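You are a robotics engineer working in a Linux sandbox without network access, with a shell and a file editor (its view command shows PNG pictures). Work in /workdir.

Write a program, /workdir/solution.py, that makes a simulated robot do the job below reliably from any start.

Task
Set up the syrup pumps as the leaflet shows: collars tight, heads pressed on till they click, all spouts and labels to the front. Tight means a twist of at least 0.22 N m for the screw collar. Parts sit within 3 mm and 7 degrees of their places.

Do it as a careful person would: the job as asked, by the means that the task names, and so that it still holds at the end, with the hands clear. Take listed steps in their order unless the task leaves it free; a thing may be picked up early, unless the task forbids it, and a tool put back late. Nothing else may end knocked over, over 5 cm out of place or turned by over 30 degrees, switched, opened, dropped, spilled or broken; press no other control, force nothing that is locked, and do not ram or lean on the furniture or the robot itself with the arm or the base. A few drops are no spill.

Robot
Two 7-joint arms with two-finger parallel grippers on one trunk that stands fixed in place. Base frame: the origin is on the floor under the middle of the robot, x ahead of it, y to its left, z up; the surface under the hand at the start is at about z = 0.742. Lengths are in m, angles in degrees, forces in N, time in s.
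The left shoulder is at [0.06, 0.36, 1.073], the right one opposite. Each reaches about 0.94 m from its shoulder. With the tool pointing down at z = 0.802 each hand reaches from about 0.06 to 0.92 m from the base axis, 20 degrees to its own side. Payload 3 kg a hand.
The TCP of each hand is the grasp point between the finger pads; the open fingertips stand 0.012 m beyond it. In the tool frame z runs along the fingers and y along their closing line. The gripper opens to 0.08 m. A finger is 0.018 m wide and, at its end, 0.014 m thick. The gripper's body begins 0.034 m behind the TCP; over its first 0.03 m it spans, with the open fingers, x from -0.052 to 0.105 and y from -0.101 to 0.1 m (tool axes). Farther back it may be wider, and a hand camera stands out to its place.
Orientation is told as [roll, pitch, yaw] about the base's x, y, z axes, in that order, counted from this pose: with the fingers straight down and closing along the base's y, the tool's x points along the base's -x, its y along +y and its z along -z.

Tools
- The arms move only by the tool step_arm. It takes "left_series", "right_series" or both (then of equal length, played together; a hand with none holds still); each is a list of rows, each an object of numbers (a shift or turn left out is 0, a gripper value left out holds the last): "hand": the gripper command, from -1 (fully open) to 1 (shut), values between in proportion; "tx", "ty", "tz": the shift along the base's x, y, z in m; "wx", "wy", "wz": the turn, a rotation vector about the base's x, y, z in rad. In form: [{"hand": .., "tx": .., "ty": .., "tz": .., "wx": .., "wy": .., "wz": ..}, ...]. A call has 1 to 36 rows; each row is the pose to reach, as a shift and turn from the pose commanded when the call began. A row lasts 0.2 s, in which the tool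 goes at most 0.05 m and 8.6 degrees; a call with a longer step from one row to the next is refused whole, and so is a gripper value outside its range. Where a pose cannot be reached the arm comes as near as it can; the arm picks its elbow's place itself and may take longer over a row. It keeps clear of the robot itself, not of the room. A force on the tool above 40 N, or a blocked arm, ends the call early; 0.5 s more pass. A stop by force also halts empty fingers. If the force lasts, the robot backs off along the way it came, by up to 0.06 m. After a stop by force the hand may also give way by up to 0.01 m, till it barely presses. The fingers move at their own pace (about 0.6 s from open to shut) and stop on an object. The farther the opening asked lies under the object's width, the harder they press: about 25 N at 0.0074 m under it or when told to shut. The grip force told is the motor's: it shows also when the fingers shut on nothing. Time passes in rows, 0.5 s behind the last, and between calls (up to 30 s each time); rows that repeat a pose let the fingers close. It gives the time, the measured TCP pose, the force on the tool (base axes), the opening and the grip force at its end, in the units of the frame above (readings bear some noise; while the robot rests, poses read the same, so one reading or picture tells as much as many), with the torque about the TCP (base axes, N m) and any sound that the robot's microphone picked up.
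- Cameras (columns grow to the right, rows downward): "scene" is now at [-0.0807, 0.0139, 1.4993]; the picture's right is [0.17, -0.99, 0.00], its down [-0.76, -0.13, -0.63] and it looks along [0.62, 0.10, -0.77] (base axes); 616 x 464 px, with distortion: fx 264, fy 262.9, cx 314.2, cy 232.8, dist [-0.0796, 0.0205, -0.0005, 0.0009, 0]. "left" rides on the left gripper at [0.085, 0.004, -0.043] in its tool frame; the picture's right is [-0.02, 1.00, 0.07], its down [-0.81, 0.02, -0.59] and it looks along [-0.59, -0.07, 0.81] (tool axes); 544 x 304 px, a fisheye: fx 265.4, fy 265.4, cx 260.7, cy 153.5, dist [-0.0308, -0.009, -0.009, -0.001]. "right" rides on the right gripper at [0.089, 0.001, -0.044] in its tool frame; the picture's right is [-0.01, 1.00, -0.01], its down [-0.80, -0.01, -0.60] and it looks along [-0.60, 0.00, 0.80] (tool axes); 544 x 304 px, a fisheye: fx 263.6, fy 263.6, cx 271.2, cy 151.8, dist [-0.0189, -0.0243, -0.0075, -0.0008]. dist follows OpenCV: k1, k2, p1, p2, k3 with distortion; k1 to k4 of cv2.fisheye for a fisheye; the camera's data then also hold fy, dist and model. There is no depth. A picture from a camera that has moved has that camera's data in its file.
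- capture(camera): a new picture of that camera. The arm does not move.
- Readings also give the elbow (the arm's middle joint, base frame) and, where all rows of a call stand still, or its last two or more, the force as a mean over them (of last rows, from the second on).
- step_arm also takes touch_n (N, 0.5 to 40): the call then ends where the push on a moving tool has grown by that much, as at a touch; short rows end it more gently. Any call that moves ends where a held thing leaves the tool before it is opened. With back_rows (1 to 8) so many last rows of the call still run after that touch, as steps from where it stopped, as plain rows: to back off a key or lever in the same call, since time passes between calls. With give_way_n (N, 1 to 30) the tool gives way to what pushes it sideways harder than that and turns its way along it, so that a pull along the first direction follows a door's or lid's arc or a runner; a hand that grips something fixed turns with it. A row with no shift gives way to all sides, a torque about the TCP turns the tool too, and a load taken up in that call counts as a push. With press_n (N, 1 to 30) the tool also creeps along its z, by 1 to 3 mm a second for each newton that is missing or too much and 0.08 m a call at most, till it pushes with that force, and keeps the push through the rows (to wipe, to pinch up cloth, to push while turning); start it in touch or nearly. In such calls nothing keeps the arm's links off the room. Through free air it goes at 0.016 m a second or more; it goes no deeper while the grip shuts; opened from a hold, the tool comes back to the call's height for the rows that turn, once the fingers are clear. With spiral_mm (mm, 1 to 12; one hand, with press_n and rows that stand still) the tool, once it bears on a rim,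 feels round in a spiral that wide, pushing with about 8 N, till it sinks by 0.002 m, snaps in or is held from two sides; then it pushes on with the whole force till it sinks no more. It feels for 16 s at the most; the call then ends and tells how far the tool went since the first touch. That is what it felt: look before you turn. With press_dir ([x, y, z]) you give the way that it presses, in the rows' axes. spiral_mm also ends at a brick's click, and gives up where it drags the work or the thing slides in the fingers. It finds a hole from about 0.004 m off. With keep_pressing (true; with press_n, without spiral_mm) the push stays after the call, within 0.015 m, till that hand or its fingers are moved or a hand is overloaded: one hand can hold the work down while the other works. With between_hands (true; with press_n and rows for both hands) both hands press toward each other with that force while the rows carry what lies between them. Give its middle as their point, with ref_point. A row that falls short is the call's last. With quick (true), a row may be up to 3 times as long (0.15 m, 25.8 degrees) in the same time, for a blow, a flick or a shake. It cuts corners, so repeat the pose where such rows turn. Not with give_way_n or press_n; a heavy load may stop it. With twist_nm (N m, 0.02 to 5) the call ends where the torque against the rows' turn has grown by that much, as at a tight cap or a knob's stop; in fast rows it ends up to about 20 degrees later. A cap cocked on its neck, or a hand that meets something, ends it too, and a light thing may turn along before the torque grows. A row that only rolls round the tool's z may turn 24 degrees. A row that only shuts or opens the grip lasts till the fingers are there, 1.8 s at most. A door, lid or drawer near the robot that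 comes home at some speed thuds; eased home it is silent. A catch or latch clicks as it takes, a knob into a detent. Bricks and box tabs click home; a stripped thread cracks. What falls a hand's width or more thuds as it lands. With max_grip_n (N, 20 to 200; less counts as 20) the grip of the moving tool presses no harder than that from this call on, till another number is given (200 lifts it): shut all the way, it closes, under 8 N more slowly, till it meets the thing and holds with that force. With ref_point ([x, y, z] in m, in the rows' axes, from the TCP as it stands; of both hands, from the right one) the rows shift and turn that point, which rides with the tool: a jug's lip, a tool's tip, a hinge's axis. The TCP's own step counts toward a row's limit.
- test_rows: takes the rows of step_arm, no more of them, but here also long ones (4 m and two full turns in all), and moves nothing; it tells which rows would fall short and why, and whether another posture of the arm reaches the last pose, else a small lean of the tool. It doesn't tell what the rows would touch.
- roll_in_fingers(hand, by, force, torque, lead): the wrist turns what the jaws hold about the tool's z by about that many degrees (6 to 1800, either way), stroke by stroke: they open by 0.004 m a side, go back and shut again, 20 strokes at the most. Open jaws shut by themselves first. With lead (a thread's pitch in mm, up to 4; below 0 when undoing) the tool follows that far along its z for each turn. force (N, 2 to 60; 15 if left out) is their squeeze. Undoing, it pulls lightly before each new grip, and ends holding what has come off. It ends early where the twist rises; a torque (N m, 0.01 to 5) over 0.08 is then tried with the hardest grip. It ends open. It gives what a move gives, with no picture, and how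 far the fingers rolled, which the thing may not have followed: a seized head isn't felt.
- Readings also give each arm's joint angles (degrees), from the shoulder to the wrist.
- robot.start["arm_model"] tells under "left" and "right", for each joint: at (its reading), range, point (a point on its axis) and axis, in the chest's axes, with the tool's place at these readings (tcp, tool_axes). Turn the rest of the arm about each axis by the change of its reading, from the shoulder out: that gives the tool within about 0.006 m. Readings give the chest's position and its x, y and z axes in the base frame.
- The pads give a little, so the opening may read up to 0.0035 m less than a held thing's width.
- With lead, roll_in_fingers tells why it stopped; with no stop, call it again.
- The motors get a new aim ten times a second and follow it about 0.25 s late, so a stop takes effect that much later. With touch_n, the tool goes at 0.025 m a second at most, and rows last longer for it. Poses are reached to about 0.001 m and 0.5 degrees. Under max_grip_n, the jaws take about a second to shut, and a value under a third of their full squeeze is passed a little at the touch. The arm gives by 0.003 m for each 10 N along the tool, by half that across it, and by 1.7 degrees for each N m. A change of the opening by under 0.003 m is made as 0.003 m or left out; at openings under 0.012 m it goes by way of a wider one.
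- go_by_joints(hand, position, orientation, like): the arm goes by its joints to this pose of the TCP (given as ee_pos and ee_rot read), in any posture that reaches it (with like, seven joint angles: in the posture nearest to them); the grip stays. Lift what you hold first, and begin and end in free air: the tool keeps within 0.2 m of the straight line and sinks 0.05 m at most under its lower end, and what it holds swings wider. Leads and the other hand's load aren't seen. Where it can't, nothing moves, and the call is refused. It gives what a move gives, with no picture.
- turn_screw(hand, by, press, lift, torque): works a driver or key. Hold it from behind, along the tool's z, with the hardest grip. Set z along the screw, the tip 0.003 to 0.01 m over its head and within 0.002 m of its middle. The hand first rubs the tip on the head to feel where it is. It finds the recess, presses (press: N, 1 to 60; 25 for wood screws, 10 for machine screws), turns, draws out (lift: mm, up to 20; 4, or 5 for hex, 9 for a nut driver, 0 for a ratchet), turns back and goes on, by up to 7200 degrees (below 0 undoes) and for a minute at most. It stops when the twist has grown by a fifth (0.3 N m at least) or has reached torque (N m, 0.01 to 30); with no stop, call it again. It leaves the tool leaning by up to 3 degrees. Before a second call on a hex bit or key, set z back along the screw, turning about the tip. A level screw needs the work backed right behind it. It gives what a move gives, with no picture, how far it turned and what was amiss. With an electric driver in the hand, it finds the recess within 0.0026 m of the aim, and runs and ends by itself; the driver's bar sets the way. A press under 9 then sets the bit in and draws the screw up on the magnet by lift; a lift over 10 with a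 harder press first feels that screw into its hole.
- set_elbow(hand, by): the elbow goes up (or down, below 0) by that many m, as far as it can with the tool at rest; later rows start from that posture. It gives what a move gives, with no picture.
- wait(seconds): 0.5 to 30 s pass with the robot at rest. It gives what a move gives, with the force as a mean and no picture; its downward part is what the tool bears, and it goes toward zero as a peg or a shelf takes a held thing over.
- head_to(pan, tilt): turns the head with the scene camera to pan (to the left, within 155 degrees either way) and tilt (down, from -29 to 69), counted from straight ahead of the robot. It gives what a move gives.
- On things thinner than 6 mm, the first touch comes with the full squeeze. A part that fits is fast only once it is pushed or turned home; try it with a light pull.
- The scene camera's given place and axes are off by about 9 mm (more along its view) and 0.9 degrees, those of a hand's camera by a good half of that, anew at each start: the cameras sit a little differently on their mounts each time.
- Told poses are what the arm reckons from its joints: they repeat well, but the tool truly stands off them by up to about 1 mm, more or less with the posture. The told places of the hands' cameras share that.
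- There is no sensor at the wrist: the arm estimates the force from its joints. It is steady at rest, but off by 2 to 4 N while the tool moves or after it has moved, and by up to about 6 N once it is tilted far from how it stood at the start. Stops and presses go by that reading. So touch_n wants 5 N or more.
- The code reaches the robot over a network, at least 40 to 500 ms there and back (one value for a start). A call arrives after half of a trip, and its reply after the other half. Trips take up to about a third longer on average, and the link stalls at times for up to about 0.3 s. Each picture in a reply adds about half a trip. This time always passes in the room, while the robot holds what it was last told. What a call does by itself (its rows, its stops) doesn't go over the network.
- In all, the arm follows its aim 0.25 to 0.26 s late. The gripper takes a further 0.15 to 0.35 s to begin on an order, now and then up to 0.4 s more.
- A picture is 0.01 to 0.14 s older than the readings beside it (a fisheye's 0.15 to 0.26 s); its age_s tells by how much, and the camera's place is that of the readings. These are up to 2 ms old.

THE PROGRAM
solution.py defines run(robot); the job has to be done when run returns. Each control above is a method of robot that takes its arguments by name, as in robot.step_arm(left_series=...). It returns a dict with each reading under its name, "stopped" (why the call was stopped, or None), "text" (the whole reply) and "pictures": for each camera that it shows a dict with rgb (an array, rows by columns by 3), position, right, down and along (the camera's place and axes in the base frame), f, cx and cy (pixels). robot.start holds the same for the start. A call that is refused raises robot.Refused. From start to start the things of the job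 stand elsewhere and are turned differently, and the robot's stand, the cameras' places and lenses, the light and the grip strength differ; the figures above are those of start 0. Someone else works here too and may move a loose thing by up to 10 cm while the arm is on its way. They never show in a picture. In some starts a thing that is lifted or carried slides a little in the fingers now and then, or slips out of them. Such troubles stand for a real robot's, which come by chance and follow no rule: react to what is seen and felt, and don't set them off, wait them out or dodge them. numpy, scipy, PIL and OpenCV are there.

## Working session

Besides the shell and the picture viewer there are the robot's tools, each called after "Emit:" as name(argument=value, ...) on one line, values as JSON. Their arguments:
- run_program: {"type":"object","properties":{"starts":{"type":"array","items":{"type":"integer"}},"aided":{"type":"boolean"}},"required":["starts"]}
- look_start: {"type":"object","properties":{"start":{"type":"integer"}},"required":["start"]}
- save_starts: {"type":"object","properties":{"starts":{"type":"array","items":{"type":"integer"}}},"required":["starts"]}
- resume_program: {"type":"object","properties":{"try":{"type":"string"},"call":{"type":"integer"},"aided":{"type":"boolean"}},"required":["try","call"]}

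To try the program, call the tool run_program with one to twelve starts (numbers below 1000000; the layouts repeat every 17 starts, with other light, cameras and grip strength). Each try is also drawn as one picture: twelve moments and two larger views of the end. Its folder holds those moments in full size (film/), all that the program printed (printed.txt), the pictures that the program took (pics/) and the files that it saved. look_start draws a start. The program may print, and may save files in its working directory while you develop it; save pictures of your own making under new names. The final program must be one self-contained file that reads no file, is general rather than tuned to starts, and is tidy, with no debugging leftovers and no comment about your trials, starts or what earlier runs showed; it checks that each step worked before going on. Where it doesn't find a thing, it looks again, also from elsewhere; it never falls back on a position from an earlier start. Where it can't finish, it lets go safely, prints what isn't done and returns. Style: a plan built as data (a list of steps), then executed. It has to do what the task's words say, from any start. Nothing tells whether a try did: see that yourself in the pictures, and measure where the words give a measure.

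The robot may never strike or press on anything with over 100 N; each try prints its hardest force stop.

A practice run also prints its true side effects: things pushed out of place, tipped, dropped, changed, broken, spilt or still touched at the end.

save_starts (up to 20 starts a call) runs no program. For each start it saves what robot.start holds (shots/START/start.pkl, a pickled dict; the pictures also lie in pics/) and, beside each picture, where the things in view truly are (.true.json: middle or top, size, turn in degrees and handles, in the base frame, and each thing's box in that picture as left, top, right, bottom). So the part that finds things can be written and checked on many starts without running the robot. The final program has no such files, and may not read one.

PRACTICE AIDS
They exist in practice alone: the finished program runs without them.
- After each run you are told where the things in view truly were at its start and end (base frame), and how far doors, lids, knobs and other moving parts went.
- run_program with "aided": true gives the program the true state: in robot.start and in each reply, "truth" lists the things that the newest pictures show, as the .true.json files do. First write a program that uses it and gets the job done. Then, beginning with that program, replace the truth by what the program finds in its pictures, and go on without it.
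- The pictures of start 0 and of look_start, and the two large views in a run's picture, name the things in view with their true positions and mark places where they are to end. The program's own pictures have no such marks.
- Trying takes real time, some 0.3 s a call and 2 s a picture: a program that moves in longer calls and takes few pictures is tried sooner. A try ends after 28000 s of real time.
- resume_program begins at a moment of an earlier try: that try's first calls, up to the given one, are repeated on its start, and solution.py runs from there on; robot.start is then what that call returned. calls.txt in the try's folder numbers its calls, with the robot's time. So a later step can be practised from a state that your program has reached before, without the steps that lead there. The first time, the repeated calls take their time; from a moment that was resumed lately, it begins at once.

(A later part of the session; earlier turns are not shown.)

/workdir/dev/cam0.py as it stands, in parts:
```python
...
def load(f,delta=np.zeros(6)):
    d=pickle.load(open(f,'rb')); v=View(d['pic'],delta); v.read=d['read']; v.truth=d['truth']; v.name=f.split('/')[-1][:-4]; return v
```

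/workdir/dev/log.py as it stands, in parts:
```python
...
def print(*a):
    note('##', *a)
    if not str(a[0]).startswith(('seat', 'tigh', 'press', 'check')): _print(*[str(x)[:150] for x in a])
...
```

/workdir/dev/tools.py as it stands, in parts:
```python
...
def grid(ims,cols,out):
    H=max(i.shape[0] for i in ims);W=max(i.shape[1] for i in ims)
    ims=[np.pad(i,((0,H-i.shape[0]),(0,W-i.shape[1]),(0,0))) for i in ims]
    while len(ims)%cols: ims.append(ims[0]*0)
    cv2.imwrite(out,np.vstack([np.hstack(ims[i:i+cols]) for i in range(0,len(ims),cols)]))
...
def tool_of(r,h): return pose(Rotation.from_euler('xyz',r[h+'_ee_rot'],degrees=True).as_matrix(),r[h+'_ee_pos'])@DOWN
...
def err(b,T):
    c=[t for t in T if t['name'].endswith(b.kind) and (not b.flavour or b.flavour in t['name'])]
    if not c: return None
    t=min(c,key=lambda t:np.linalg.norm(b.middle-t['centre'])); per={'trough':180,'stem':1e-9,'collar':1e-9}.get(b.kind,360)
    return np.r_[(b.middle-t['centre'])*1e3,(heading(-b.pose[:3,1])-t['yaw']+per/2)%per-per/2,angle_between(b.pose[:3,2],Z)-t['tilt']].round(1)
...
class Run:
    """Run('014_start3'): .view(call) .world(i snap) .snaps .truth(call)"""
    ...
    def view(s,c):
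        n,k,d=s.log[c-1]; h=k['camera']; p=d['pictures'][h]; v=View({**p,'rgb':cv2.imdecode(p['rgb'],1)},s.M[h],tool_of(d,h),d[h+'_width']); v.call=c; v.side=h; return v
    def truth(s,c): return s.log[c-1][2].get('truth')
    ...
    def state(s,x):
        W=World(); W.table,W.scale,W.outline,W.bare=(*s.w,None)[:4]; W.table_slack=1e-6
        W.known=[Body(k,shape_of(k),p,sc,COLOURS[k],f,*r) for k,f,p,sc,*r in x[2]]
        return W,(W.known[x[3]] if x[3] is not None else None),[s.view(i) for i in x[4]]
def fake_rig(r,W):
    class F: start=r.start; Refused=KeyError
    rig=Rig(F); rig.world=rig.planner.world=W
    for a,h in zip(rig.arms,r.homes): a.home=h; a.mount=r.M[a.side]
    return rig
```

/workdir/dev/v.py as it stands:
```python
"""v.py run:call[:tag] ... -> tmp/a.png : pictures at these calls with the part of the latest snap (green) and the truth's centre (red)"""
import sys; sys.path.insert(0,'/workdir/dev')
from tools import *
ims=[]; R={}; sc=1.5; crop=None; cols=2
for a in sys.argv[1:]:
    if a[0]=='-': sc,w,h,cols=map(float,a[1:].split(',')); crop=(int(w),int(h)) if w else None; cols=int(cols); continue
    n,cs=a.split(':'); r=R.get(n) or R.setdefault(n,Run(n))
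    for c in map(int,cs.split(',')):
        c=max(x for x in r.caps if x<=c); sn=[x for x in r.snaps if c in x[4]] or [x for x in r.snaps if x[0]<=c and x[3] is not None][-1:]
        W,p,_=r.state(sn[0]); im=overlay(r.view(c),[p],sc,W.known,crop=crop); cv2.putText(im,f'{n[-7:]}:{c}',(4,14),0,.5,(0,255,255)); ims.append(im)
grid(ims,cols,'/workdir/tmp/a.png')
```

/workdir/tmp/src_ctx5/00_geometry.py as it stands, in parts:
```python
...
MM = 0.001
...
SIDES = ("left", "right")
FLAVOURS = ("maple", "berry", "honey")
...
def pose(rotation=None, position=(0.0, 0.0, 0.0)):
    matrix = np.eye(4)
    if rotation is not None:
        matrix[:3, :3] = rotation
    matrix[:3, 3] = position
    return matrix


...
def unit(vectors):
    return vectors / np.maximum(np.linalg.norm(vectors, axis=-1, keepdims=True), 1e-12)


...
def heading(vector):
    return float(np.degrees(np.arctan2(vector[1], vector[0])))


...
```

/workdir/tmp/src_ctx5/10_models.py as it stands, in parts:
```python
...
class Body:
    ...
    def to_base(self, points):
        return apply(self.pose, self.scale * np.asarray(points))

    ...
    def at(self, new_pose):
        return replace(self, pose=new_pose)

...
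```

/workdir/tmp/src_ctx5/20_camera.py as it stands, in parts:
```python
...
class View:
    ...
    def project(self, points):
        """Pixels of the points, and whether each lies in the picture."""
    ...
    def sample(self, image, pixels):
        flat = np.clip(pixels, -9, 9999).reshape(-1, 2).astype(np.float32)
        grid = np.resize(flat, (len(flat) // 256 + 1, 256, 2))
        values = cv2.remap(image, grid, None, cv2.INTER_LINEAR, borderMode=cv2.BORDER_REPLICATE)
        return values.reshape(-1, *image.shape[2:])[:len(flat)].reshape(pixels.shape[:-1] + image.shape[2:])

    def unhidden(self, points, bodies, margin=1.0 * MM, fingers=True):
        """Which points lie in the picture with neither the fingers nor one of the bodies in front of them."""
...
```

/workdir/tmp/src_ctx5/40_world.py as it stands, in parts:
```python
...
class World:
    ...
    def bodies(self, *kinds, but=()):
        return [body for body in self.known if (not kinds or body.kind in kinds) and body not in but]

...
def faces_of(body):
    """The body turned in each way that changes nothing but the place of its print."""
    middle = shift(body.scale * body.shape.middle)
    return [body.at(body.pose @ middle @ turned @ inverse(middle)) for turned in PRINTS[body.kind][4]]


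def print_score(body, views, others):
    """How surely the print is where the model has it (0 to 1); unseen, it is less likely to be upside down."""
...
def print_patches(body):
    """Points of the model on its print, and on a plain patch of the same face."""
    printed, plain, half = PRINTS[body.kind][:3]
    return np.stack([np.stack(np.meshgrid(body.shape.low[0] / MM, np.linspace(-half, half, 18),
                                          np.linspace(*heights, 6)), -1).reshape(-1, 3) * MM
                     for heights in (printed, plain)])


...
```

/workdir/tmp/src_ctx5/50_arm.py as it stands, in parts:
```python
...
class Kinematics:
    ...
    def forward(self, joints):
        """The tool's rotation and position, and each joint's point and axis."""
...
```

```bash
cd /workdir && dev/p <<'E'
r=Run('020_start8')
W,p,_=r.at(468)
rig=fake_rig(r,W)
a=rig.arms[0]
print([ (b.kind,b.pose[:3,3].round(3),round(heading(b.pose[:3,0])),round(b.scale,2)) for b in W.bodies('leaflet','rack')]); print(W.outline.round(3))
for c in [i+1 for i,l in enumerate(r.log) if 'was blocked' in l[2]['text']]:
    d=r.log[c-1][2]; h='left' if 'left hand' in d['text'] else 'right'; a=rig.arms[h=='right']; T=tool_of(d,h); q=np.radians(d[h+'_joint angles'])
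    print(c,T[:3,3].round(3),'z',T[:3,2].round(2),'x',T[:3,0].round(2),'wrist',a.kinematics.forward(q[None])[2][0][[3,4,5,6]].round(2).tolist(),d['text'][:50])
print(np.round(r.start['arm_model']['left']['point'],3),r.start['arm_model']['left']['tcp'],np.round(r.start['arm_model']['left']['axis'],2))
E
ls runs/020_start8 runs/020_start8/film | head -40
```

```text
[('rack', array([0.62 , 0.01 , 0.749]), -4, np.float64(0.94)), ('leaflet', array([0.878, 0.122, 0.749]), -12, np.float64(0.96))]
[[ 0.594 -0.804 -1.034]
 [ 0.999 -0.045 -1.081]
 [-1.     0.     0.36 ]
 [-0.992  0.124  0.36 ]
 [-0.998  0.07   0.395]
 [ 1.    -0.    -1.1  ]
 [ 0.788  0.616 -1.137]
 [-0.707 -0.707 -0.205]
 [ 0.995 -0.1   -1.096]
 [ 0.998 -0.067 -1.085]
 [-0.998  0.062  0.395]
 [-0.998  0.057  0.394]
 [ 0.     1.    -0.7  ]
 [ 0.062  0.998 -0.733]
 [ 0.11   0.994 -0.767]
 [ 0.083  0.997 -0.747]
 [ 0.    -1.    -0.68 ]
 [-0.062 -0.998 -0.636]
 [-0.059 -0.998 -0.638]]
469 [0.82  0.039 0.795] z [ 0.32 -0.15 -0.93] x [-0.6  -0.8  -0.08] wrist [[0.35, 0.23, 1.14], [0.68, 0.1, 0.96], [0.68, 0.1, 0.96], [0.79, 0.05, 0.89]] the left forearm leant on something, up to 25 N
st
512 [0.826 0.034 0.801] z [ 0.36 -0.11 -0.93] x [-0.66 -0.73 -0.17] wrist [[0.35, 0.23, 1.13], [0.68, 0.09, 0.96], [0.68, 0.09, 0.96], [0.79, 0.04, 0.89]] the left wrist leant on something, up to 68 N
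hard
555 [0.831 0.038 0.792] z [ 0.3  -0.21 -0.93] x [-0.74 -0.67 -0.09] wrist [[0.36, 0.24, 1.12], [0.69, 0.1, 0.95], [0.69, 0.1, 0.95], [0.8, 0.06, 0.89]] the left forearm leant on something, up to 73 N
ha
599 [0.827 0.029 0.793] z [ 0.39  0.04 -0.92] x [0.67 0.68 0.31] wrist [[0.35, 0.23, 1.12], [0.68, 0.08, 0.96], [0.68, 0.08, 0.96], [0.79, 0.02, 0.89]] the left wrist leant on something, up to 45 N
hard
635 [0.816 0.031 0.797] z [ 0.4   0.02 -0.92] x [0.61 0.74 0.28] wrist [[0.35, 0.23, 1.14], [0.67, 0.08, 0.96], [0.67, 0.08, 0.96], [0.78, 0.03, 0.89]] the left wrist leant on something, up to 22 N
hard
677 [0.823 0.036 0.798] z [ 0.35 -0.11 -0.93] x [-0.67 -0.72 -0.17] wrist [[0.35, 0.23, 1.13], [0.68, 0.09, 0.96], [0.68, 0.09, 0.96], [0.79, 0.05, 0.89]] the left wrist leant on something, up to 56 N
hard
721 [0.827 0.036 0.776] z [ 0.22 -0.3  -0.93] x [-0.79 -0.61  0.01] wrist [[0.36, 0.24, 1.1], [0.7, 0.11, 0.94], [0.7, 0.11, 0.94], [0.81, 0.06, 0.87]] the left forearm leant on something, up to 25 N
ha
[[0.06  0.36  0.   ]
 [0.06  0.36  0.   ]
 [0.102 0.351 0.313]
 [0.18  0.325 0.302]
 [0.541 0.202 0.208]
 [0.541 0.202 0.208]
 [0.624 0.173 0.101]] [0.6241, 0.1726, 0.0006] [[ 0.    0.   -1.  ]
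 [ 0.21  0.98  0.  ]
 [-0.13  0.03 -0.99]
 [ 0.32  0.95 -0.02]
 [-0.85  0.29  0.44]
 [ 0.33  0.95 -0.  ]
 [-0.    0.    1.  ]]
runs/020_start8:
calls.txt
film
film.png
log.pkl
log.txt
pics
printed.txt
solution.py

runs/020_start8/film:
00_0s.png
01_88s.png
02_197s.png
03_404s.png
04_768s.png
05_1056s.png
06_1457s.png
07_1802s.png
08_2461s.png
09_3360s.png
10_3725s.png
11_4173s.png
```

```bash
cd /workdir && dev/p <<'E'
import os
for f in sorted(glob.glob('runs/01[4-9]_*/log.pkl')+glob.glob('runs/020_*/log.pkl')):
    d=pickle.load(open(f,'rb')); L=d['log']; cur=dict(d['start']); S=[]; n=0; held={}
    for i,(name,k,r) in enumerate(L):
        cur.update(r)
        for h in SIDES:
            rows=k.get(h+'_series')
            if rows and rows[0].get('hand')==1 and r[h+'_width']>.002: held[h]=(i,r['t'],np.array(r[h+'_ee_pos']),r[h+'_width']); n+=1
        if 'left the tool' in (r.get('stopped') or ''):
            h='left' if 'left hand' in r['stopped'] else 'right'; j,t,p,w=held[h]; q=np.array(r[h+'_ee_pos'])
            S.append(f"#{n} c{i+1} w{w*1e3:.0f} +{r['t']-t:.1f}s up{(q-p)[2]*1e3:.0f} over{np.linalg.norm((q-p)[:2])*1e3:.0f}")
    print(f[5:-8],'grips',n,S)
E
```

```text
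014_start3 grips 6 []
014_start5 grips 1 []
015_start3 grips 13 []
015_start5 grips 5 []
015_start8 grips 6 []
019_start0 grips 3 ['#3 c129 w52 +1.9s up66 over0']
019_start3 grips 21 []
019_start5 grips 20 []
019_start8 grips 6 ['#2 c93 w50 +4.8s up141 over5', '#3 c132 w48 +2.6s up117 over1', '#6 c215 w49 +2.0s up83 over0']
020_start0 grips 26 ['#7 c222 w52 +1.9s up45 over1', '#10 c340 w56 +2.5s up94 over0']
020_start1 grips 62 []
020_start2 grips 60 ['#15 c477 w44 +42.2s up224 over306']
020_start4 grips 22 []
020_start6 grips 28 []
020_start7 grips 23 []
020_start8 grips 19 ['#11 c347 w13 +5.5s up166 over266']
020_start9 grips 22 ['#2 c85 w50 +2.1s up75 over0', '#12 c385 w42 +2.0s up74 over1']
```

```bash
cd /workdir && cat tmp/tm.py | head -50; grep -hE 'find_print' runs/020_start[0467]/log.txt | sed 's/   */ /g' | cut -c1-110 | head -40
```

```text
import sys; sys.path.insert(0,'/workdir/dev')
from tools import *
import lib
om=lib.match_edges
def measure(part,view,tool,others,neutral,stray,last,rot):
    lever = np.eye(6); lever[:3, 3:] = np.cross(part.pose[:3, 3] - tool[:3, 3], np.eye(3))
    sl=np.array([1*MM,.1*MM,1*MM,.003,rot,.003])
    if part.kind=='head': sl[[3,5]]=.03
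    spread = lever @ np.kron(np.eye(2), tool[:3, :3]) * sl; out=[]
    for angle, reaches in [(0, (5,4,4,last,last))] + [(a, (15,11,8,6,4,last,last)) for a in (0,-8,8,-17,17,-30,30)]:
        seen = part.at(tool @ turn(Y, angle) @ inverse(tool) @ part.pose)
        if neutral: seen.colour='table'
        k=1 if len(reaches)==5 else 3
        m=fit(seen,[view],others,k*k*spread@spread.T,reaches,stray=stray)
        out.append((m/(.4 if neutral else 1)-abs(angle)/300,seen))
    return out
rng=np.random.default_rng(0); res=[]
for name in sys.argv[1:]:
    r=Run(name); cnt={}
    for sn in r.snaps:
        if sn[1]!='measure_load': continue
        W,p,(v,)=r.state(sn); T=r.truth(v.call); e=err(p,T)
        if e is None or (np.abs(e[[0,1,2,4]])>2.6).any(): continue
        cnt[p.kind]=cnt.get(p.kind,0)+1
        if cnt[p.kind]>3: continue
        tool=v.fingers.pose; true=p.at(shift(-e[:3]*MM)@p.pose); oth=W.bodies(but=[p])
        pert=tool@shift(rng.uniform(-4,4,3)*MM*(1,0,1))@turn(Y,rng.uniform(-14,14))@inverse(tool)
        for cfg in ((0,.1*MM,2,.05),(0,.4*MM,3,.01),(1,.4*MM,3,.01)):
            for pe in (0,1):
                o=measure(p.at(pert@p.pose) if pe else p,v,tool,oth,*cfg)
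                E=lambda s:(np.linalg.norm((s.pose-true.pose)[:2,3])*1e3,gap_between(s.pose,true.pose)[1])
                b=max(o[1:],key=lambda x:x[0]); res.append((name,v.call,p.kind,cfg,pe,o[0][0],*E(o[0][1]),b[0],*E(b[1]),*E(p.at(pert@p.pose) if pe else p)))
pickle.dump(res,open(f'tmp/tm_{sys.argv[1]}.pkl','wb'))
[83] find_print 0.18 0.94 0.3 0.3 moved 0.0 180.0 err -0.7 0.5 -0.3 yaw -1 tilt 0/0
[108] find_print 0.95 0.5 0.3 0.3 moved 0.0 0.0 err -0.8 -0.2 -0.6 yaw -1 tilt 0/0
[114] find_print 0.92 0.5 0.3 0.3 moved 0.0 0.0 err -0.1 0.3 -0.3 yaw -1 tilt 0/0
[138] find_print 0.95 0.5 0.3 0.3 moved 0.0 0.0 err -0.1 -0.3 -0.6 yaw -0 tilt 0/0
[142] find_print 0.92 0.5 0.3 0.3 moved 0.0 0.0 err -0.4 -0.3 -0.3 yaw 0 tilt 0/0
[167] find_print 0.5 0.87 0.3 0.3 moved 0.0 180.0 err -0.6 0.2 -0.6 yaw -179 tilt 0/0
[191] find_print 0.5 0.92 0.3 0.3 moved 0.0 180.0 err 0.6 -0.5 -0.6 yaw -0 tilt 0/0
[215] find_print 0.5 0.86 0.3 0.3 moved 0.0 180.0 err 0.3 -0.6 -0.6 yaw 180 tilt 0/0
[249] find_print 0.94 0.5 0.3 0.3 moved 0.0 0.0 err 0.1 0.1 -1.3 yaw -0 tilt 0/0
[255] find_print 0.09 0.93 0.5 0.5 moved 0.0 90.0 err -0.2 -0.2 0.2 yaw -1 tilt 0/0
[296] find_print 0.96 0.5 0.1 0.5 moved 0.0 0.0 err 1.1 -0.2 -1.1 yaw -0 tilt 0/0
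[305] find_print 0.17 0.95 0.5 0.08 moved 0.0 90.0 err -0.4 -0.6 0.2 yaw -1 tilt 0/0
[327] find_print 0.95 0.5 0.5 0.5 moved 0.0 0.0 err 0.1 -0.8 -1.1 yaw -0 tilt 0/0
[333] find_print 0.13 0.91 0.5 0.5 moved 0.0 90.0 err -0.5 -0.6 0.2 yaw 1 tilt 0/0
[369] find_print 0.29 0.16 0.5 0.85 moved 0.0 90.0 err -0.5 -0.4 0.1 yaw 123 tilt 90/90
[406] find_print 0.5 0.13 0.05 0.06 moved 0.0 0.0 err -0.5 -0.1 0.2 yaw -0 tilt 0/0
[427] find_print 0.96 0.5 0.5 0.5 moved 0.0 0.0 err -0.2 0.3 -1.1 yaw -0 tilt 0/0
[1191] find_print 0.95 0.5 0.3 0.3 moved 0.0 0.0 err -0.7 -0.4 -0.6 yaw -0 tilt 0/0
[1196] find_print 0.95 0.5 0.3 0.3 moved 0.0 0.0 err -0.3 -0.2 -0.6 yaw 0 tilt 0/0
[1201] find_print 0.94 0.5 0.3 0.3 moved 0.0 0.0 err -0.1 0.0 -1.3 yaw -0 tilt 0/0
[1214] find_print 0.95 0.5 0.06 0.09 moved 0.0 0.0 err -0.4 0.1 -1.1 yaw -2 tilt 0/0
[1222] find_print 0.95 0.5 0.09 0.5 moved 0.0 0.0 err -0.3 -0.1 -1.1 yaw -2 tilt 0/0
[1230] find_print 0.95 0.5 0.09 0.5 moved 0.0 0.0 err -0.7 -0.0 -1.1 yaw -2 tilt 0/0
[75] find_print 0.93 0.5 0.3 0.3 moved 0.0 0.0 err -0.8 -0.2 -0.5 yaw -0 tilt 0/0
[95] find_print 0.5 0.9 0.3 0.3 moved 0.0 180.0 err 0.6 -0.8 -0.8 yaw -180 tilt 0/0
[135] find_print 0.96 0.98 0.3 0.3 moved 0.0 180.0 err -0.5 -0.1 -0.5 yaw 1 tilt 0/0
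[152] find_print 0.78 0.13 0.3 0.3 moved 0.0 0.0 err -0.1 0.0 -0.5 yaw 0 tilt 0/0
[174] find_print 0.5 0.9 0.3 0.3 moved 0.0 180.0 err 0.9 -0.9 -0.8 yaw -179 tilt 0/0
[199] find_print 0.07 0.95 0.3 0.3 moved 0.0 180.0 err -0.4 -0.2 -0.8 yaw 1 tilt 0/0
[221] find_print 0.95 0.5 0.3 0.3 moved 0.0 0.0 err -0.7 0.7 -0.8 yaw 0 tilt 0/0
[235] find_print 0.14 0.93 0.3 0.3 moved 0.0 180.0 err -0.7 0.1 -0.5 yaw 0 tilt 0/0
[265] find_print 0.97 0.81 0.3 0.3 moved 0.0 0.0 err -0.4 0.0 -0.8 yaw -1 tilt 0/0
[275] find_print 0.11 0.41 0.08 0.96 moved 0.0 90.0 err -0.1 -0.2 -0.4 yaw -0 tilt 0/0
[297] find_print 0.94 0.5 0.5 0.5 moved 0.0 0.0 err 0.3 -0.0 -1.6 yaw 0 tilt 0/0
[304] find_print 0.16 0.05 0.96 0.5 moved 0.0 180.0 err -0.0 0.4 -0.4 yaw 0 tilt 0/0
[327] find_print 0.96 0.13 0.5 0.5 moved 0.0 0.0 err 0.9 0.2 -1.6 yaw 0 tilt 0/0
[333] find_print 0.15 0.96 0.42 0.5 moved 0.0 90.0 err 0.2 -0.3 -0.4 yaw -0 tilt 0/0
[355] find_print 0.96 0.5 0.5 0.5 moved 0.0 0.0 err -0.2 0.0 -1.6 yaw -1 tilt 0/0
[951] find_print 0.95 0.5 0.3 0.3 moved 0.0 0.0 err -1.0 -0.0 -0.5 yaw 2 tilt 0/0
[962] find_print 0.95 0.5 0.3 0.3 moved 0.0 0.0 err -1.0 0.7 -0.8 yaw 1 tilt 0/0
```

```bash
cd /workdir && cat > tmp/tpr.py <<'E'
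import sys; sys.path.insert(0,'/workdir/dev')
from tools import *
D=[]
for name in sys.argv[1:]:
    r=Run(name); n=0
    for i,sn in enumerate(r.snaps[:-1]):
        if sn[1]!='find_print' or sn[2][sn[3]][0]!='plate': continue
        n+=1
        if n>25: break
        W,p,V=r.state(sn); T=r.truth(V[-1].call); V=V+[r.view(c) for c in r.caps if sn[0]<c<=r.snaps[i+1][0]][:3]
        oth=W.bodies(but=[p])
        for f in faces_of(p):
            if f.pose[2,2]<-.5: continue
            e=err(f,T)
            if e is None: continue
            lab=(abs(e[3])<30) if f.pose[2,2]>.9 else -1
            for v in V:
                pts=f.to_base(print_patches(f)); sight=v.eye-pts[0].mean(0); seen=v.unhidden(pts.reshape(-1,3),oth,1.5*MM).reshape(2,-1); cos=-unit(sight)@f.pose[:3,0]
                if cos>.35 and seen.mean(1).min()>.6:
                    g=f.to_base(np.stack(np.meshgrid([-2.7],np.linspace(25.8,-25.8,104),np.linspace(37.3,0,75),indexing='ij'),-1)[0].transpose(1,0,2)*MM)
                    D.append(dict(run=name,call=v.call,lab=lab,fl=f.flavour,cos=cos,dist=np.linalg.norm(sight),im=v.sample(v.image,v.project(g)[0]),seen=v.unhidden(g.reshape(-1,3),oth,1.5*MM).reshape(75,104),tint=v.mount.table_tint,old=print_score(f,[v],oth)))
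pickle.dump(D,open(f'tmp/tpr_{sys.argv[1]}.pkl','wb'))
E
python3 tmp/tpr.py 020_start{0,1,2,4} & python3 tmp/tpr.py 020_start{6,7,8,9} 019_start{3,5}; wait
dev/p <<'E'
D=sum([pickle.load(open(f,'rb')) for f in glob.glob('tmp/tpr_*.pkl')],[])
print(len(D),[(l,sum(d['lab']==l for d in D)) for l in (0,1,-1)])
fp=[d for d in D if d['lab']==0 and d['old']>.6]; fn=[d for d in D if d['lab']==1 and d['old']<.7]; tp=[d for d in D if d['lab']==1]; tn=[d for d in D if d['lab']==0 and d['old']<.6]
print(len(fp),len(fn))
def im(d):
    x=np.ascontiguousarray(d['im'].clip(0,255).astype(np.uint8)[...,::-1]); cv2.putText(x,'%d %.2f %.2f'%(d['lab'],d['old'],d['cos']),(2,72),0,.35,(0,255,0)); return np.pad(x,((1,1),(1,1),(0,0)))
pick=lambda L,n:[L[i] for i in np.linspace(0,len(L)-1,min(n,len(L))).astype(int)]
grid([im(d) for d in pick(fp,20)+pick(tn,10)+pick(tp,20)+pick(fn,10)],10,'tmp/a.png')
E
```

```text
319 [(0, np.int64(108)), (1, np.int64(197)), (-1, np.int64(14))]
47 47
```

View /workdir/tmp/a.png

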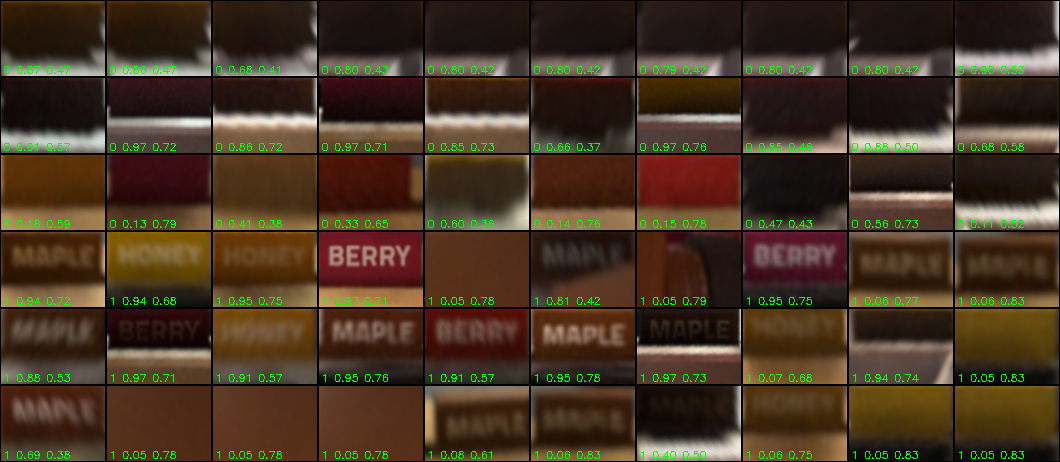

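```bash
cd /workdir && dev/p <<'E'
D=sum([pickle.load(open(f,'rb')) for f in glob.glob('tmp/tpr_*.pkl')],[])
D=[d for d in D if d['run']!='020_start2' and d['lab']>=0]
row=lambda z:int(round((37.3-z)/37.3*74)); R=[]
for d in D:
    L=np.log(d['im']+6); P=L[row(27.5):row(21.5)+1,18:86]; Q=L[row(34.5):row(31.5)+1,18:86]
    lift=(P.mean((0,1))-Q.mean((0,1))); p=P.mean((0,2)); q=Q.mean((0,2))
    tex=lambda x:np.std(x-ndimage.gaussian_filter1d(x,6,mode='nearest'))
    R.append([d['lab'],d['cos'],d['old'],*lift,tex(p),tex(q),np.exp(Q.mean((0,1))).max()])
R=np.array(R)
for lo,hi in((.35,.5),(.5,.65),(.65,1)):
  for l in(0,1):
    S=R[(R[:,0]==l)&(R[:,1]>lo)&(R[:,1]<=hi)]; print(lo,l,len(S)); 
    for j,n in((5,'blue'),(4,'green'),(6,'tex')): print('    ',n,np.percentile(S[:,j],[0,3,10,50,90,97,100]).round(3))
def im(d,r):
    x=np.ascontiguousarray((255*(d['im']/255)**.6).clip(0,255).astype(np.uint8)[...,::-1]); cv2.putText(x,'%d %.2f %.3f'%(d['lab'],r[5],r[6]),(2,72),0,.35,(0,255,0)); return np.pad(x,((1,1),(1,1),(0,0)))
bad=[im(d,r) for d,r in zip(D,R) if r[1]>.45 and (r[5]>.1)!=r[0]]
grid(bad[:30],10,'tmp/a.png')
E
```

```text
0.35 0 25
     blue [-0.27  -0.253 -0.237 -0.041  0.107  0.173  0.246]
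     green [-0.238 -0.235 -0.223 -0.094 -0.035 -0.006  0.041]
     tex [0.008 0.008 0.009 0.014 0.024 0.028 0.028]
0.35 1 21
     blue [-0.7   -0.399 -0.107  0.419  0.891  1.059  1.247]
     green [-0.518 -0.334 -0.173  0.383  0.653  0.691  0.698]
     tex [0.008 0.012 0.017 0.064 0.105 0.11  0.11 ]
0.5 0 20
     blue [-0.295 -0.284 -0.236 -0.097  0.002  0.042  0.063]
     green [-0.267 -0.256 -0.227 -0.127 -0.016  0.015  0.022]
     tex [0.008 0.008 0.009 0.018 0.033 0.035 0.035]
0.5 1 29
     blue [-1.344 -0.767 -0.139  0.673  1.136  1.54   1.549]
     green [-0.946 -0.548 -0.17   0.173  0.68   0.788  0.864]
     tex [0.014 0.021 0.038 0.07  0.118 0.143 0.15 ]
0.65 0 43
     blue [-0.353 -0.249 -0.222 -0.07   0.024  0.149  0.199]
     green [-0.452 -0.405 -0.276 -0.105 -0.013  0.005  0.017]
     tex [0.004 0.005 0.009 0.016 0.024 0.026 0.028]
0.65 1 111
     blue [-1.18  -0.278 -0.165  0.74   1.374  1.701  2.119]
     green [-0.739 -0.341 -0.175  0.235  0.817  1.011  1.19 ]
     tex [0.008 0.011 0.016 0.084 0.22  0.28  0.3  ]
```

View /workdir/tmp/a.png

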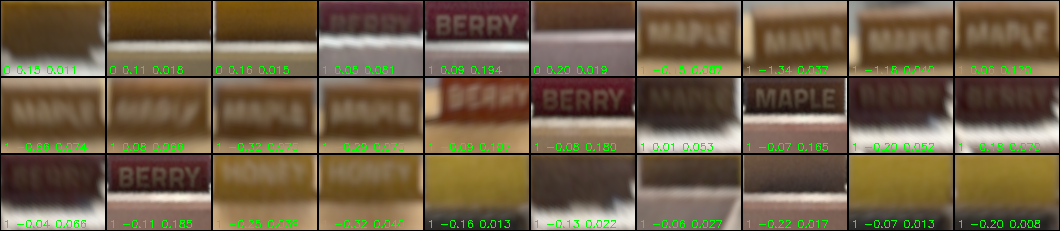

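```bash
cd /workdir && dev/p <<'E'
D=sum([pickle.load(open(f,'rb')) for f in glob.glob('tmp/tpr_*.pkl')],[])
D=[d for d in D if d['run'] not in('020_start2','019_start5') and d['lab']>=0 and d['cos']>.42]
row=lambda z:int(round((37.3-z)/37.3*74))
for c,w,s in((6,(1,1,1),0),(6,(1,1,1),1.5),(6,(0,1,2),1.5),(12,(0,1,2),1.5),(12,(1,1,2),1.5),(20,(0,0,1),1.5)):
    out={}
    for d in D:
        P=np.log(d['im']+c)[row(27.5):row(21.5)+1,18:86]; p=P.mean(0)@np.array(w)/sum(w); g=lambda s:ndimage.gaussian_filter1d(p,s,mode='nearest') if s else p
        out.setdefault((d['lab'],d['fl']),[]).append(np.std(g(s)-g(6)))
    print(c,w,s,' | '.join(f"{f} {np.percentile(out[0,f],[50,100]).round(3)} {np.percentile(out[1,f],[5,10,25,50]).round(3)}" for f in FLAVOURS))
E
```

```text
6 (1, 1, 1) 0 maple [0.02  0.035] [0.045 0.066 0.082 0.097] | berry [0.015 0.03 ] [0.063 0.069 0.085 0.101] | honey [0.016 0.028] [0.037 0.038 0.044 0.053]
6 (1, 1, 1) 1.5 maple [0.014 0.025] [0.034 0.054 0.062 0.075] | berry [0.012 0.022] [0.049 0.057 0.067 0.08 ] | honey [0.011 0.022] [0.03  0.031 0.035 0.042]
6 (0, 1, 2) 1.5 maple [0.018 0.037] [0.044 0.067 0.078 0.092] | berry [0.013 0.032] [0.06  0.07  0.082 0.1  ] | honey [0.016 0.031] [0.044 0.045 0.053 0.064]
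12 (0, 1, 2) 1.5 maple [0.014 0.024] [0.037 0.059 0.068 0.083] | berry [0.01  0.022] [0.051 0.059 0.074 0.088] | honey [0.012 0.023] [0.038 0.04  0.047 0.056]
12 (1, 1, 2) 1.5 maple [0.013 0.021] [0.033 0.052 0.061 0.074] | berry [0.009 0.019] [0.045 0.052 0.065 0.076] | honey [0.01  0.019] [0.031 0.033 0.038 0.045]
20 (0, 0, 1) 1.5 maple [0.013 0.019] [0.034 0.055 0.063 0.08 ] | berry [0.008 0.019] [0.037 0.054 0.062 0.075] | honey [0.01  0.018] [0.038 0.044 0.05  0.062]
```

```bash
cd /workdir && for s in 0 1 4 6 7 8 9; do echo "start $s"; grep -h wind_up runs/020_start$s/log.txt | sed 's/   */ /g; s/0\././g; s/wind_up//' | cut -c1-100; done
```

```text
start 0
[719]  .40: .06 .22 .38 .21 .17 .20 .20 .35 .34 .25 .20 -.16
[811]  .30: -.04 .30 .31 .06
[915]  .34: .05 .31 .26 .40 .36 .21 .30 .37 .37 .35 .41 .04
[1070]  .34: .01 .05 .22 .04 .15 .23 .30 .24 .08 .23 .19 -.15
start 1
[1561]  .23: .18 .17 .20 .29 .31 .30 .23 .21 .28 .34 .35 .04
[1625]  .32: -.07 .22 .22 .04 .35 .34 .12
[1720]  .28: -.06 .29 .32 .13
[1768]  .34: -.05 .23 .33 .41 .11
start 4
[630]  .36: .08 .15 .11 .13 .32 .31 .32 .40 .44 .40 .39 .04
[736]  .34: -.09 .19 .29 .27 -.03
[831]  .38: -.08 .35 .28 -.05
start 6
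[820]  .35: .18 .23 .22 .26 .52 .48 .49 .42 .52 .51 .57 .20
[929]  .37: .00 .13 .30 .43 -.03
[1052]  .37: -.02 .11 .01 .26 .37 .35 -.01
start 7
[492]  .33: -.04 .35 .43 .15
[647]  .24: .19 .18 .42 .42 .32 .35 .16 .34 .43 .34 .43 .17
[703]  .29: .06 .44 .30 .37 .43 .16
[859]  .37: .09 .19 .39 .44 .40 .27 .43 .25 .50 .32 .31 .02
start 8
[1429]  .37: .16 .34 .24 .40 .22 .48 .53 .11
[1569]  .41: .05 .44 .49 .06
start 9
[604]  .43: .02 .21 .23 .33 .31 .35 .25 -.06 .26 .37 .37 -.13
[706]  .35: -.06 .32 .25 -.07
[806]  .39: .03 .38 .51 .09
```

```bash
cd /workdir && for s in 0 1 2 4 6 7 8 9; do grep -h -B2 'no longer where' runs/020_start$s/log.txt | grep -E 'confirm|shows' | sed "s/^/$s /; s/   */ /g" | cut -c1-110; done; dev/L 020_start0 455 480 190
```

```text
2 [2153] confirm False 0.0 moved 0.0 0.0 err -25.0 81.3 0.4 yaw 2 tilt 90/90
4 [444] confirm False 0.01 moved 0.0 0.0 err -70.8 0.6 -0.2 yaw 0 tilt 0/0
6 [404] table shows through plate
6 [404] confirm False 0.29 moved 0.0 0.0 err 2.6 -5.4 0.6 yaw -2 tilt 0/0
6 [453] table shows through plate
6 [453] confirm False 0.17 moved 0.0 0.0 err 3.3 -5.5 0.6 yaw -2 tilt 0/0
8 [1448] confirm False 0.01 moved 0.0 0.0 err 16.9 81.7 0.2 yaw 0 tilt 0/0
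9 [419] confirm False 0.01 moved 0.0 0.0 err 6.3 81.3 -0.2 yaw -0 tilt 0/0
[458] confirm True 0.38 0.38 0.4 moved 0.4 0.0 err -0.4 0.5 -0.4 yaw 0 tilt 0/0
[458] legs [('right', 15, 0, 'lean', 0, [0.648, 0.026, 0.759])] True from [ 0.627 -0.226 0.826]
[462] confirm True 0.41 0.41 0.42 moved 0.3 0.0 err -0.1 0.5 -0.4 yaw 0 tilt 0/0
[468] ## seat stem (bay 2): right arm did not arrive: it fell short
[475] measure_load False 0.04 0.04 0.05 max 0.1 moved 0.0 0.0 err 2.8 1.6 25.8 yaw -0 tilt 0/3
[476] step_arm right [ 0.6276 -0.2274 0.9093] F [-0.7, 0.2, -0.6] stopped in row 34 touch
[478] recovered
```

```bash
cd /workdir && dev/L 020_start6 385 500 130 | grep -v step_arm; dev/p <<'E'
r=Run('020_start0')
for c in range(463,477):
    n,k,d=r.log[c-1]; print(c,n,np.round(d['right_ee_pos'],4),np.round(d['right_ee_rot']),d['right_width'],d['right_wrist_force'],k.get('touch_n'),[round(k['right_series'][-1].get(x,0),3) for x in('tx','ty','tz')] if 'right_series' in k else np.round(k.get('position',0),3),d['text'][:60].replace('\n','|'))
E
python3 dev/v.py 020_start0:475 020_start6:404
```

```text
[385] confirm True 0.36 0.43 0.55 moved 0.3 0.1 err 2.6 -5.4 0.6 yaw 178 tilt 0/0
[398] find_print 0.21 0.56 0.3 0.3 moved 0.0 180.0 err 2.6 -5.4 0.6 yaw -2 tilt 0/0
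[398] legs [('right', 47, 0, 'lean', 0, [0.537, 0.017, 0.746])] True from [ 0.439 -0.25 0.763]
[404] table shows through plate
[404] confirm False 0.29 moved 0.0 0.0 err 2.6 -5.4 0.6 yaw -2 tilt 0/0
[404] ## seat berry plate (bay 2): plate is no longer where it was
[406] recovered
[416] remeasure True 0.54 0.58 moved 5.6 1.0 err 0.7 -0.1 0.6 yaw -1 tilt 0/0
[416] find_print 0.92 0.5 0.3 0.3 moved 0.0 0.0 err 0.7 -0.1 0.6 yaw -1 tilt 0/0
[416] legs [('right', 47, 0, 'lean', 0, [0.537, 0.017, 0.746])] True from [ 0.437 -0.245 0.763]
[420] confirm True 0.67 0.57 0.58 moved 0.2 0.0 err 0.5 -0.1 0.6 yaw -1 tilt 0/0
[426] measure_load True 0.62 0.61 0.46 max 0.62 moved 1.4 1.7 err 0.1 0.2 0.6 yaw -1 tilt 2/0
[428] lowered [ 0.3 -0.1 1. ]
[436] confirm True 0.64 0.69 0.7 moved 0.5 0.0 err 0.8 -0.4 0.2 yaw -1 tilt 0/0
[436] find_print 0.92 0.5 0.3 0.3 moved 0.0 0.0 err 0.8 -0.4 0.2 yaw -1 tilt 0/0
[436] STEP seat honey plate (bay 3) t 1066 cpu 109
[440] confirm True 0.29 0.39 0.55 moved 0.6 0.2 err 3.3 -5.5 0.6 yaw 178 tilt 0/0
[448] find_print 0.1 0.94 0.3 0.3 moved 0.0 180.0 err 3.3 -5.5 0.6 yaw -2 tilt 0/0
[448] legs [('right', 47, 0, 'lean', 0, [0.524, -0.059, 0.746])] True from [ 0.439 -0.321 0.763]
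[453] table shows through plate
[453] confirm False 0.17 moved 0.0 0.0 err 3.3 -5.5 0.6 yaw -2 tilt 0/0
[453] ## seat honey plate (bay 3): plate is no longer where it was
[455] recovered
[466] remeasure True 0.43 0.56 moved 6.1 1.3 err 0.0 -0.3 0.6 yaw -1 tilt 0/0
[466] find_print 0.88 0.48 0.3 0.3 moved 0.0 0.0 err 0.0 -0.3 0.6 yaw -1 tilt 0/0
[466] legs [('right', 47, 0, 'lean', 0, [0.524, -0.059, 0.746])] True from [ 0.436 -0.316 0.763]
[470] confirm True 0.62 0.64 0.69 moved 0.4 0.1 err 0.0 0.1 0.6 yaw -1 tilt 0/0
[476] measure_load True 0.64 0.64 0.44 max 0.64 moved 0.5 0.6 err -0.6 -0.3 -0.0 yaw 0 tilt 1/0
[479] lowered [-0.5 0.5 0.3]
[487] confirm True 0.47 0.38 0.5 moved 0.5 0.0 err -0.2 -0.2 0.2 yaw 0 tilt 0/0
[487] find_print 0.9 0.6 0.3 0.3 moved 0.0 0.0 err -0.2 -0.2 0.2 yaw 0 tilt 0/0
[487] STEP seat maple bottle (bay 1) t 1182 cpu 114
[491] confirm True 0.46 0.45 0.43 moved 0.2 0.1 err -0.3 -0.8 0.3 yaw 89 tilt 0/0
[499] find_print 0.3 0.04 0.07 0.96 moved 0.0 90.0 err -0.3 -0.8 0.3 yaw -1 tilt 0/0
[499] legs [('left', 51, 0, 'lean', 0, [0.596, 0.086, 0.746])] True from [0.513 0.219 0.795]
463 step_arm [ 0.6271 -0.2268  0.8822] [  0.  -0. -12.] 0.0328 [-1.0, -0.6, 0.3] 9 [0.0, 0.0, -0.045] 
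464 step_arm [ 0.6271 -0.2267  0.8824] [  0.  -0. -12.] 0.014 [-1.2, -0.5, 0.4] None [0.0, 0.0, 0.0] 
465 step_arm [ 0.6266 -0.2267  1.0571] [  0.  -0. -12.] 0.0072 [-1.0, -1.6, 0.4] None [0.0, -0.0, 0.175] 
466 go_by_joints [0.6486 0.0254 1.0564] [ 0.  0. -9.] 0.007 [-1.5, -0.7, 1.6] None [0.648 0.026 1.057] 
467 step_arm [0.6493 0.0266 1.0307] [ 0. -0. -9.] 0.007 [-0.1, -0.2, 14.9] None [-0.0, 0.001, -0.035] 
468 step_arm [0.6487 0.0268 1.0274] [ 0. -1. -9.] 0.0076 [-1.0, 0.6, 23.4] None [-0.001, -0.0, -0.01] 
469 step_arm [0.6486 0.0267 1.0274] [ 0. -1. -9.] 0.0076 [-1.0, 0.4, 23.5] None 0 
470 step_arm [0.6469 0.0263 1.0413] [-0.  0. -9.] 0.0074 [0.0, -0.1, 0.2] None [-0.0, -0.0, 0.029] 
471 step_arm [0.6486 0.0269 1.0566] [  0.  -1. -10.] 0.0074 [-0.5, -1.5, -2.4] None [0.002, 0.0, 0.015] 
472 go_by_joints [ 0.627  -0.2256  1.0565] [  0.   0. -11.] 0.0074 [0.0, -1.4, 1.0] None [ 0.627 -0.227  1.057] 
473 step_arm [ 0.6275 -0.227   1.0215] [  0.   0. -11.] 0.0074 [0.4, -1.3, -0.1] None [0.0, -0.001, -0.035] 
474 step_arm [ 0.6271 -0.2275  1.0036] [  0.   0. -11.] 0.0074 [-1.8, -0.7, 1.6] 9 [-0.0, 0.0, -0.018] 
475 capture [ 0.6271 -0.2275  1.0036] [  0.   0. -11.] 0.0074 [-1.8, -0.7, 1.6] None 0 taken
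476 step_arm [ 0.6276 -0.2274  0.9093] [  0.   0. -11.] 0.0072 [-0.7, 0.2, -0.6] 5.5 [-0.0, -0.001, -0.107] stopped in row 34 (right hand): the force on the tool change
```

View /workdir/tmp/a.png

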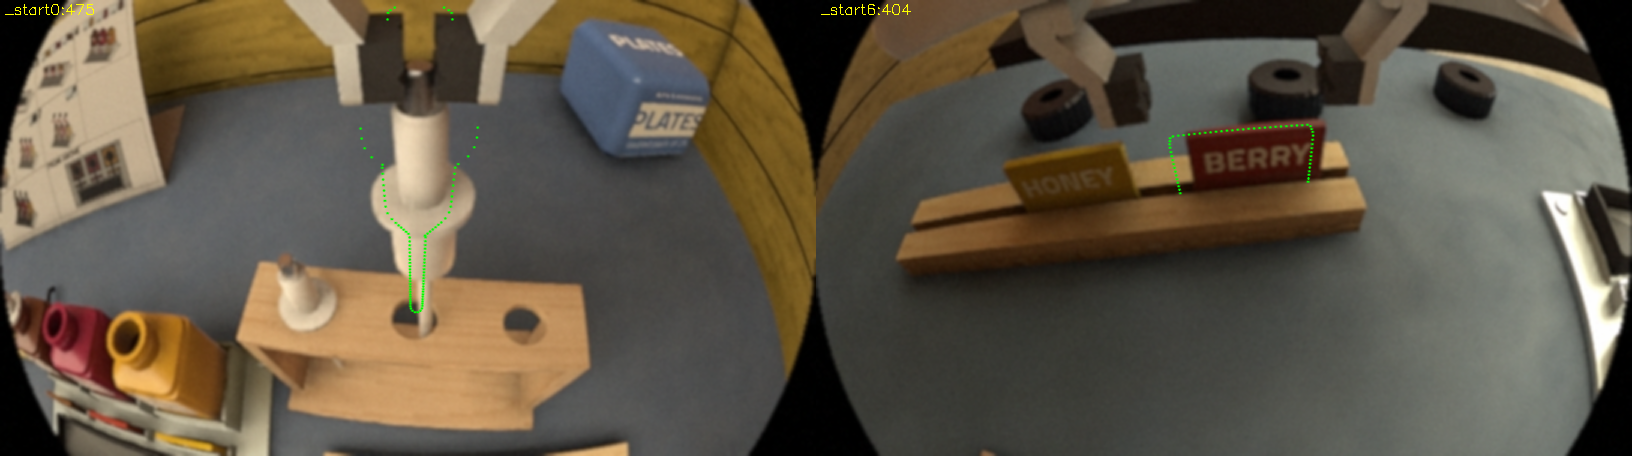

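```bash
cd /workdir && dev/L 020_start6 75 385 150 | grep -v -E 'step_arm|lowered' | cut -c1-140
```

```text
[77] find_print 0.42 0.94 0.3 0.3 moved 0.0 180.0 err 0.6 -0.5 0.6 yaw -0 tilt 0/0
[77] legs [('right', 5, 2, 'lean', 0, [0.55, 0.093, 0.746])] True from [ 0.441 -0.394 0.763]
[81] confirm True 0.56 0.58 0.52 moved 0.0 0.0 err 0.6 -0.5 0.6 yaw -0 tilt 0/0
[88] measure_load False 0.21 0.21 0.18 max 0.21 moved 0.0 0.0 err -0.5 -0.4 0.4 yaw 0 tilt 0/1
[88] ## seat maple plate (bay 1): plate is not to be seen in fingers
[94] measure_load True 0.44 0.44 0.58 max 0.58 moved 9.6 14.6 err -0.2 -5.7 0.3 yaw -0 tilt 15/0
[99] measure_load True 0.55 0.55 0.25 max 0.55 moved 0.7 0.8 err 0.2 -4.0 -0.5 yaw -0 tilt 1/14
[105] measure_load True 0.47 0.46 0.23 max 0.47 moved 0.4 0.5 err -0.0 -4.3 -0.2 yaw 0 tilt 0/12
[111] recovered
[122] remeasure True 0.43 0.54 moved 5.1 0.2 err -0.3 -1.0 4.0 yaw 0 tilt 0/0
[122] find_print 0.93 0.49 0.3 0.3 moved 0.0 0.0 err -0.3 -1.0 4.0 yaw 0 tilt 0/0
[122] legs [('right', 5, 2, 'lean', 0, [0.55, 0.093, 0.746])] True from [ 0.44 -0.386 0.766]
[126] confirm True 0.46 0.55 0.62 moved 0.1 0.1 err -0.4 -0.9 4.0 yaw -0 tilt 0/0
[133] measure_load False 0.2 0.19 0.19 max 0.2 moved 0.0 0.0 err -0.2 0.8 2.8 yaw 0 tilt 0/0
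[133] ## seat maple plate (bay 1): plate is not to be seen in fingers
[139] measure_load True 0.59 0.58 0.55 max 0.59 moved 0.6 0.7 err -0.5 -0.1 3.6 yaw -0 tilt 1/0
[144] recovered
[154] remeasure True 0.54 0.6 moved 0.4 0.5 err -0.5 -0.0 3.7 yaw 1 tilt 0/0
[165] find_print 0.45 0.28 0.3 0.3 moved 0.0 0.0 err -0.5 -0.0 3.7 yaw 1 tilt 0/0
[165] legs [('right', 5, 2, 'lean', 0, [0.55, 0.093, 0.746])] True from [ 0.438 -0.383 0.766]
[169] confirm True 0.47 0.58 0.58 moved 0.4 0.3 err -0.1 0.0 3.7 yaw 0 tilt 0/0
[176] measure_load False 0.21 0.22 0.21 max 0.22 moved 0.0 0.0 err -0.0 -0.2 3.1 yaw -0 tilt 0/1
[176] ## seat maple plate (bay 1): plate is not to be seen in fingers
[182] measure_load True 0.24 0.24 0.4 max 0.4 moved 9.5 14.7 err 0.4 -5.0 3.8 yaw 0 tilt 15/0
[188] measure_load True 0.29 0.29 0.19 max 0.29 moved 0.1 0.1 err 0.6 -5.5 2.6 yaw -0 tilt 1/13
[194] measure_load True 0.32 0.32 0.2 max 0.32 moved 0.5 0.4 err 0.6 -4.9 3.0 yaw -0 tilt 1/12
[200] recovered
[210] remeasure True 0.25 0.51 moved 4.0 2.9 err -0.4 -4.4 7.0 yaw -3 tilt 1/0
[222] find_print 0.02 0.34 0.16 0.3 moved 0.0 180.0 err -0.4 -4.4 7.0 yaw 177 tilt 1/0
[222] legs [('right', 5, 2, 'lean', 0, [0.55, 0.093, 0.746])] True from [ 0.438 -0.376 0.769]
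[227] confirm True 0.18 0.33 0.38 moved 0.3 0.1 err -0.1 -4.5 7.0 yaw 178 tilt 1/0
[234] measure_load False 0.13 0.13 0.17 max 0.17 moved 0.0 0.0 err -0.4 -4.6 6.5 yaw -180 tilt 0/1
[234] ## seat maple plate (bay 1): plate is not to be seen in fingers
[240] measure_load True 0.19 0.19 0.43 max 0.43 moved 9.7 14.9 err -0.2 0.6 7.3 yaw 180 tilt 14/0
[245] recovered
[255] remeasure True 0.39 0.42 moved 1.6 0.3 err 0.6 -0.5 5.2 yaw -180 tilt 1/0
[258] find_print 0.5 0.83 0.3 0.04 moved 0.0 180.0 err 0.6 -0.5 5.2 yaw 0 tilt 1/0
[258] legs [('right', 5, 2, 'lean', 0, [0.55, 0.093, 0.746])] True from [ 0.436 -0.372 0.767]
[264] confirm True 0.51 0.59 0.62 moved 0.1 0.0 err 0.5 -0.4 5.2 yaw 0 tilt 1/0
[271] measure_load False 0.2 0.2 0.18 max 0.2 moved 0.0 0.0 err -0.1 0.1 4.9 yaw 0 tilt 0/1
[271] ## seat maple plate (bay 1): plate is not to be seen in fingers
[277] measure_load True 0.53 0.53 0.53 max 0.53 moved 0.8 0.9 err 0.1 -0.1 4.8 yaw 0 tilt 1/0
[283] recovered
[293] remeasure True 0.38 0.51 moved 0.4 0.2 err -0.4 0.1 4.9 yaw -0 tilt 1/0
[304] find_print 0.2 0.31 0.3 0.3 moved 0.0 180.0 err -0.4 0.1 4.9 yaw 180 tilt 1/0
[304] legs [('right', 5, 2, 'lean', 0, [0.55, 0.093, 0.746])] True from [ 0.435 -0.372 0.767]
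[308] confirm True 0.33 0.32 0.42 moved 0.1 0.1 err -0.4 0.1 4.9 yaw 180 tilt 1/0
[315] measure_load True 0.25 0.25 0.17 max 0.25 moved 0.1 0.1 err -0.8 0.1 4.3 yaw -180 tilt 0/1
[326] confirm True 0.53 0.39 0.54 moved 0.3 0.1 err -0.3 -0.6 0.2 yaw 179 tilt 0/0
[326] find_print 0.11 0.65 0.3 0.3 moved 0.0 180.0 err -0.3 -0.6 0.2 yaw -1 tilt 0/0
[326] legs [('left', 47, 0, 'lean', 15, [0.67, -0.07, 0.741])] False from [0.55 0.092 0.763]
[333] confirm True 0.6 0.58 0.75 moved 0.8 0.1 err 0.4 -0.3 0.2 yaw -0 tilt 0/0
[339] measure_load True 0.79 0.78 0.58 max 0.79 moved 0.8 0.2 err -0.9 0.5 0.5 yaw -0 tilt 0/0
[353] remeasure True 0.69 0.72 moved 2.0 0.2 err 0.4 -0.4 0.0 yaw -0 tilt 0/0
[353] find_print 0.88 0.51 0.08 0.28 moved 0.0 0.0 err 0.4 -0.4 0.0 yaw -0 tilt 0/0
[353] legs [('right', 5, 2, 'lean', 0, [0.55, 0.093, 0.746])] True from [ 0.671 -0.071 0.758]
[361] confirm True 0.35 0.37 0.36 moved 0.8 0.2 err -0.3 -0.5 0.0 yaw -0 tilt 0/0
[367] measure_load True 0.31 0.32 0.26 max 0.32 moved 0.1 0.0 err -0.8 0.0 0.2 yaw -1 tilt 0/0
[379] confirm True 0.47 0.48 0.47 moved 0.1 0.0 err -0.4 -0.5 0.2 yaw -1 tilt 0/0
[381] find_print 0.95 0.5 0.3 0.3 moved 0.0 0.0 err -0.4 -0.5 0.2 yaw -1 tilt 0/0
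[381] STEP seat berry plate (bay 2) t 944 cpu 103
[385] confirm True 0.36 0.43 0.55 moved 0.3 0.1 err 2.6 -5.4 0.6 yaw 178 tilt 0/0
```

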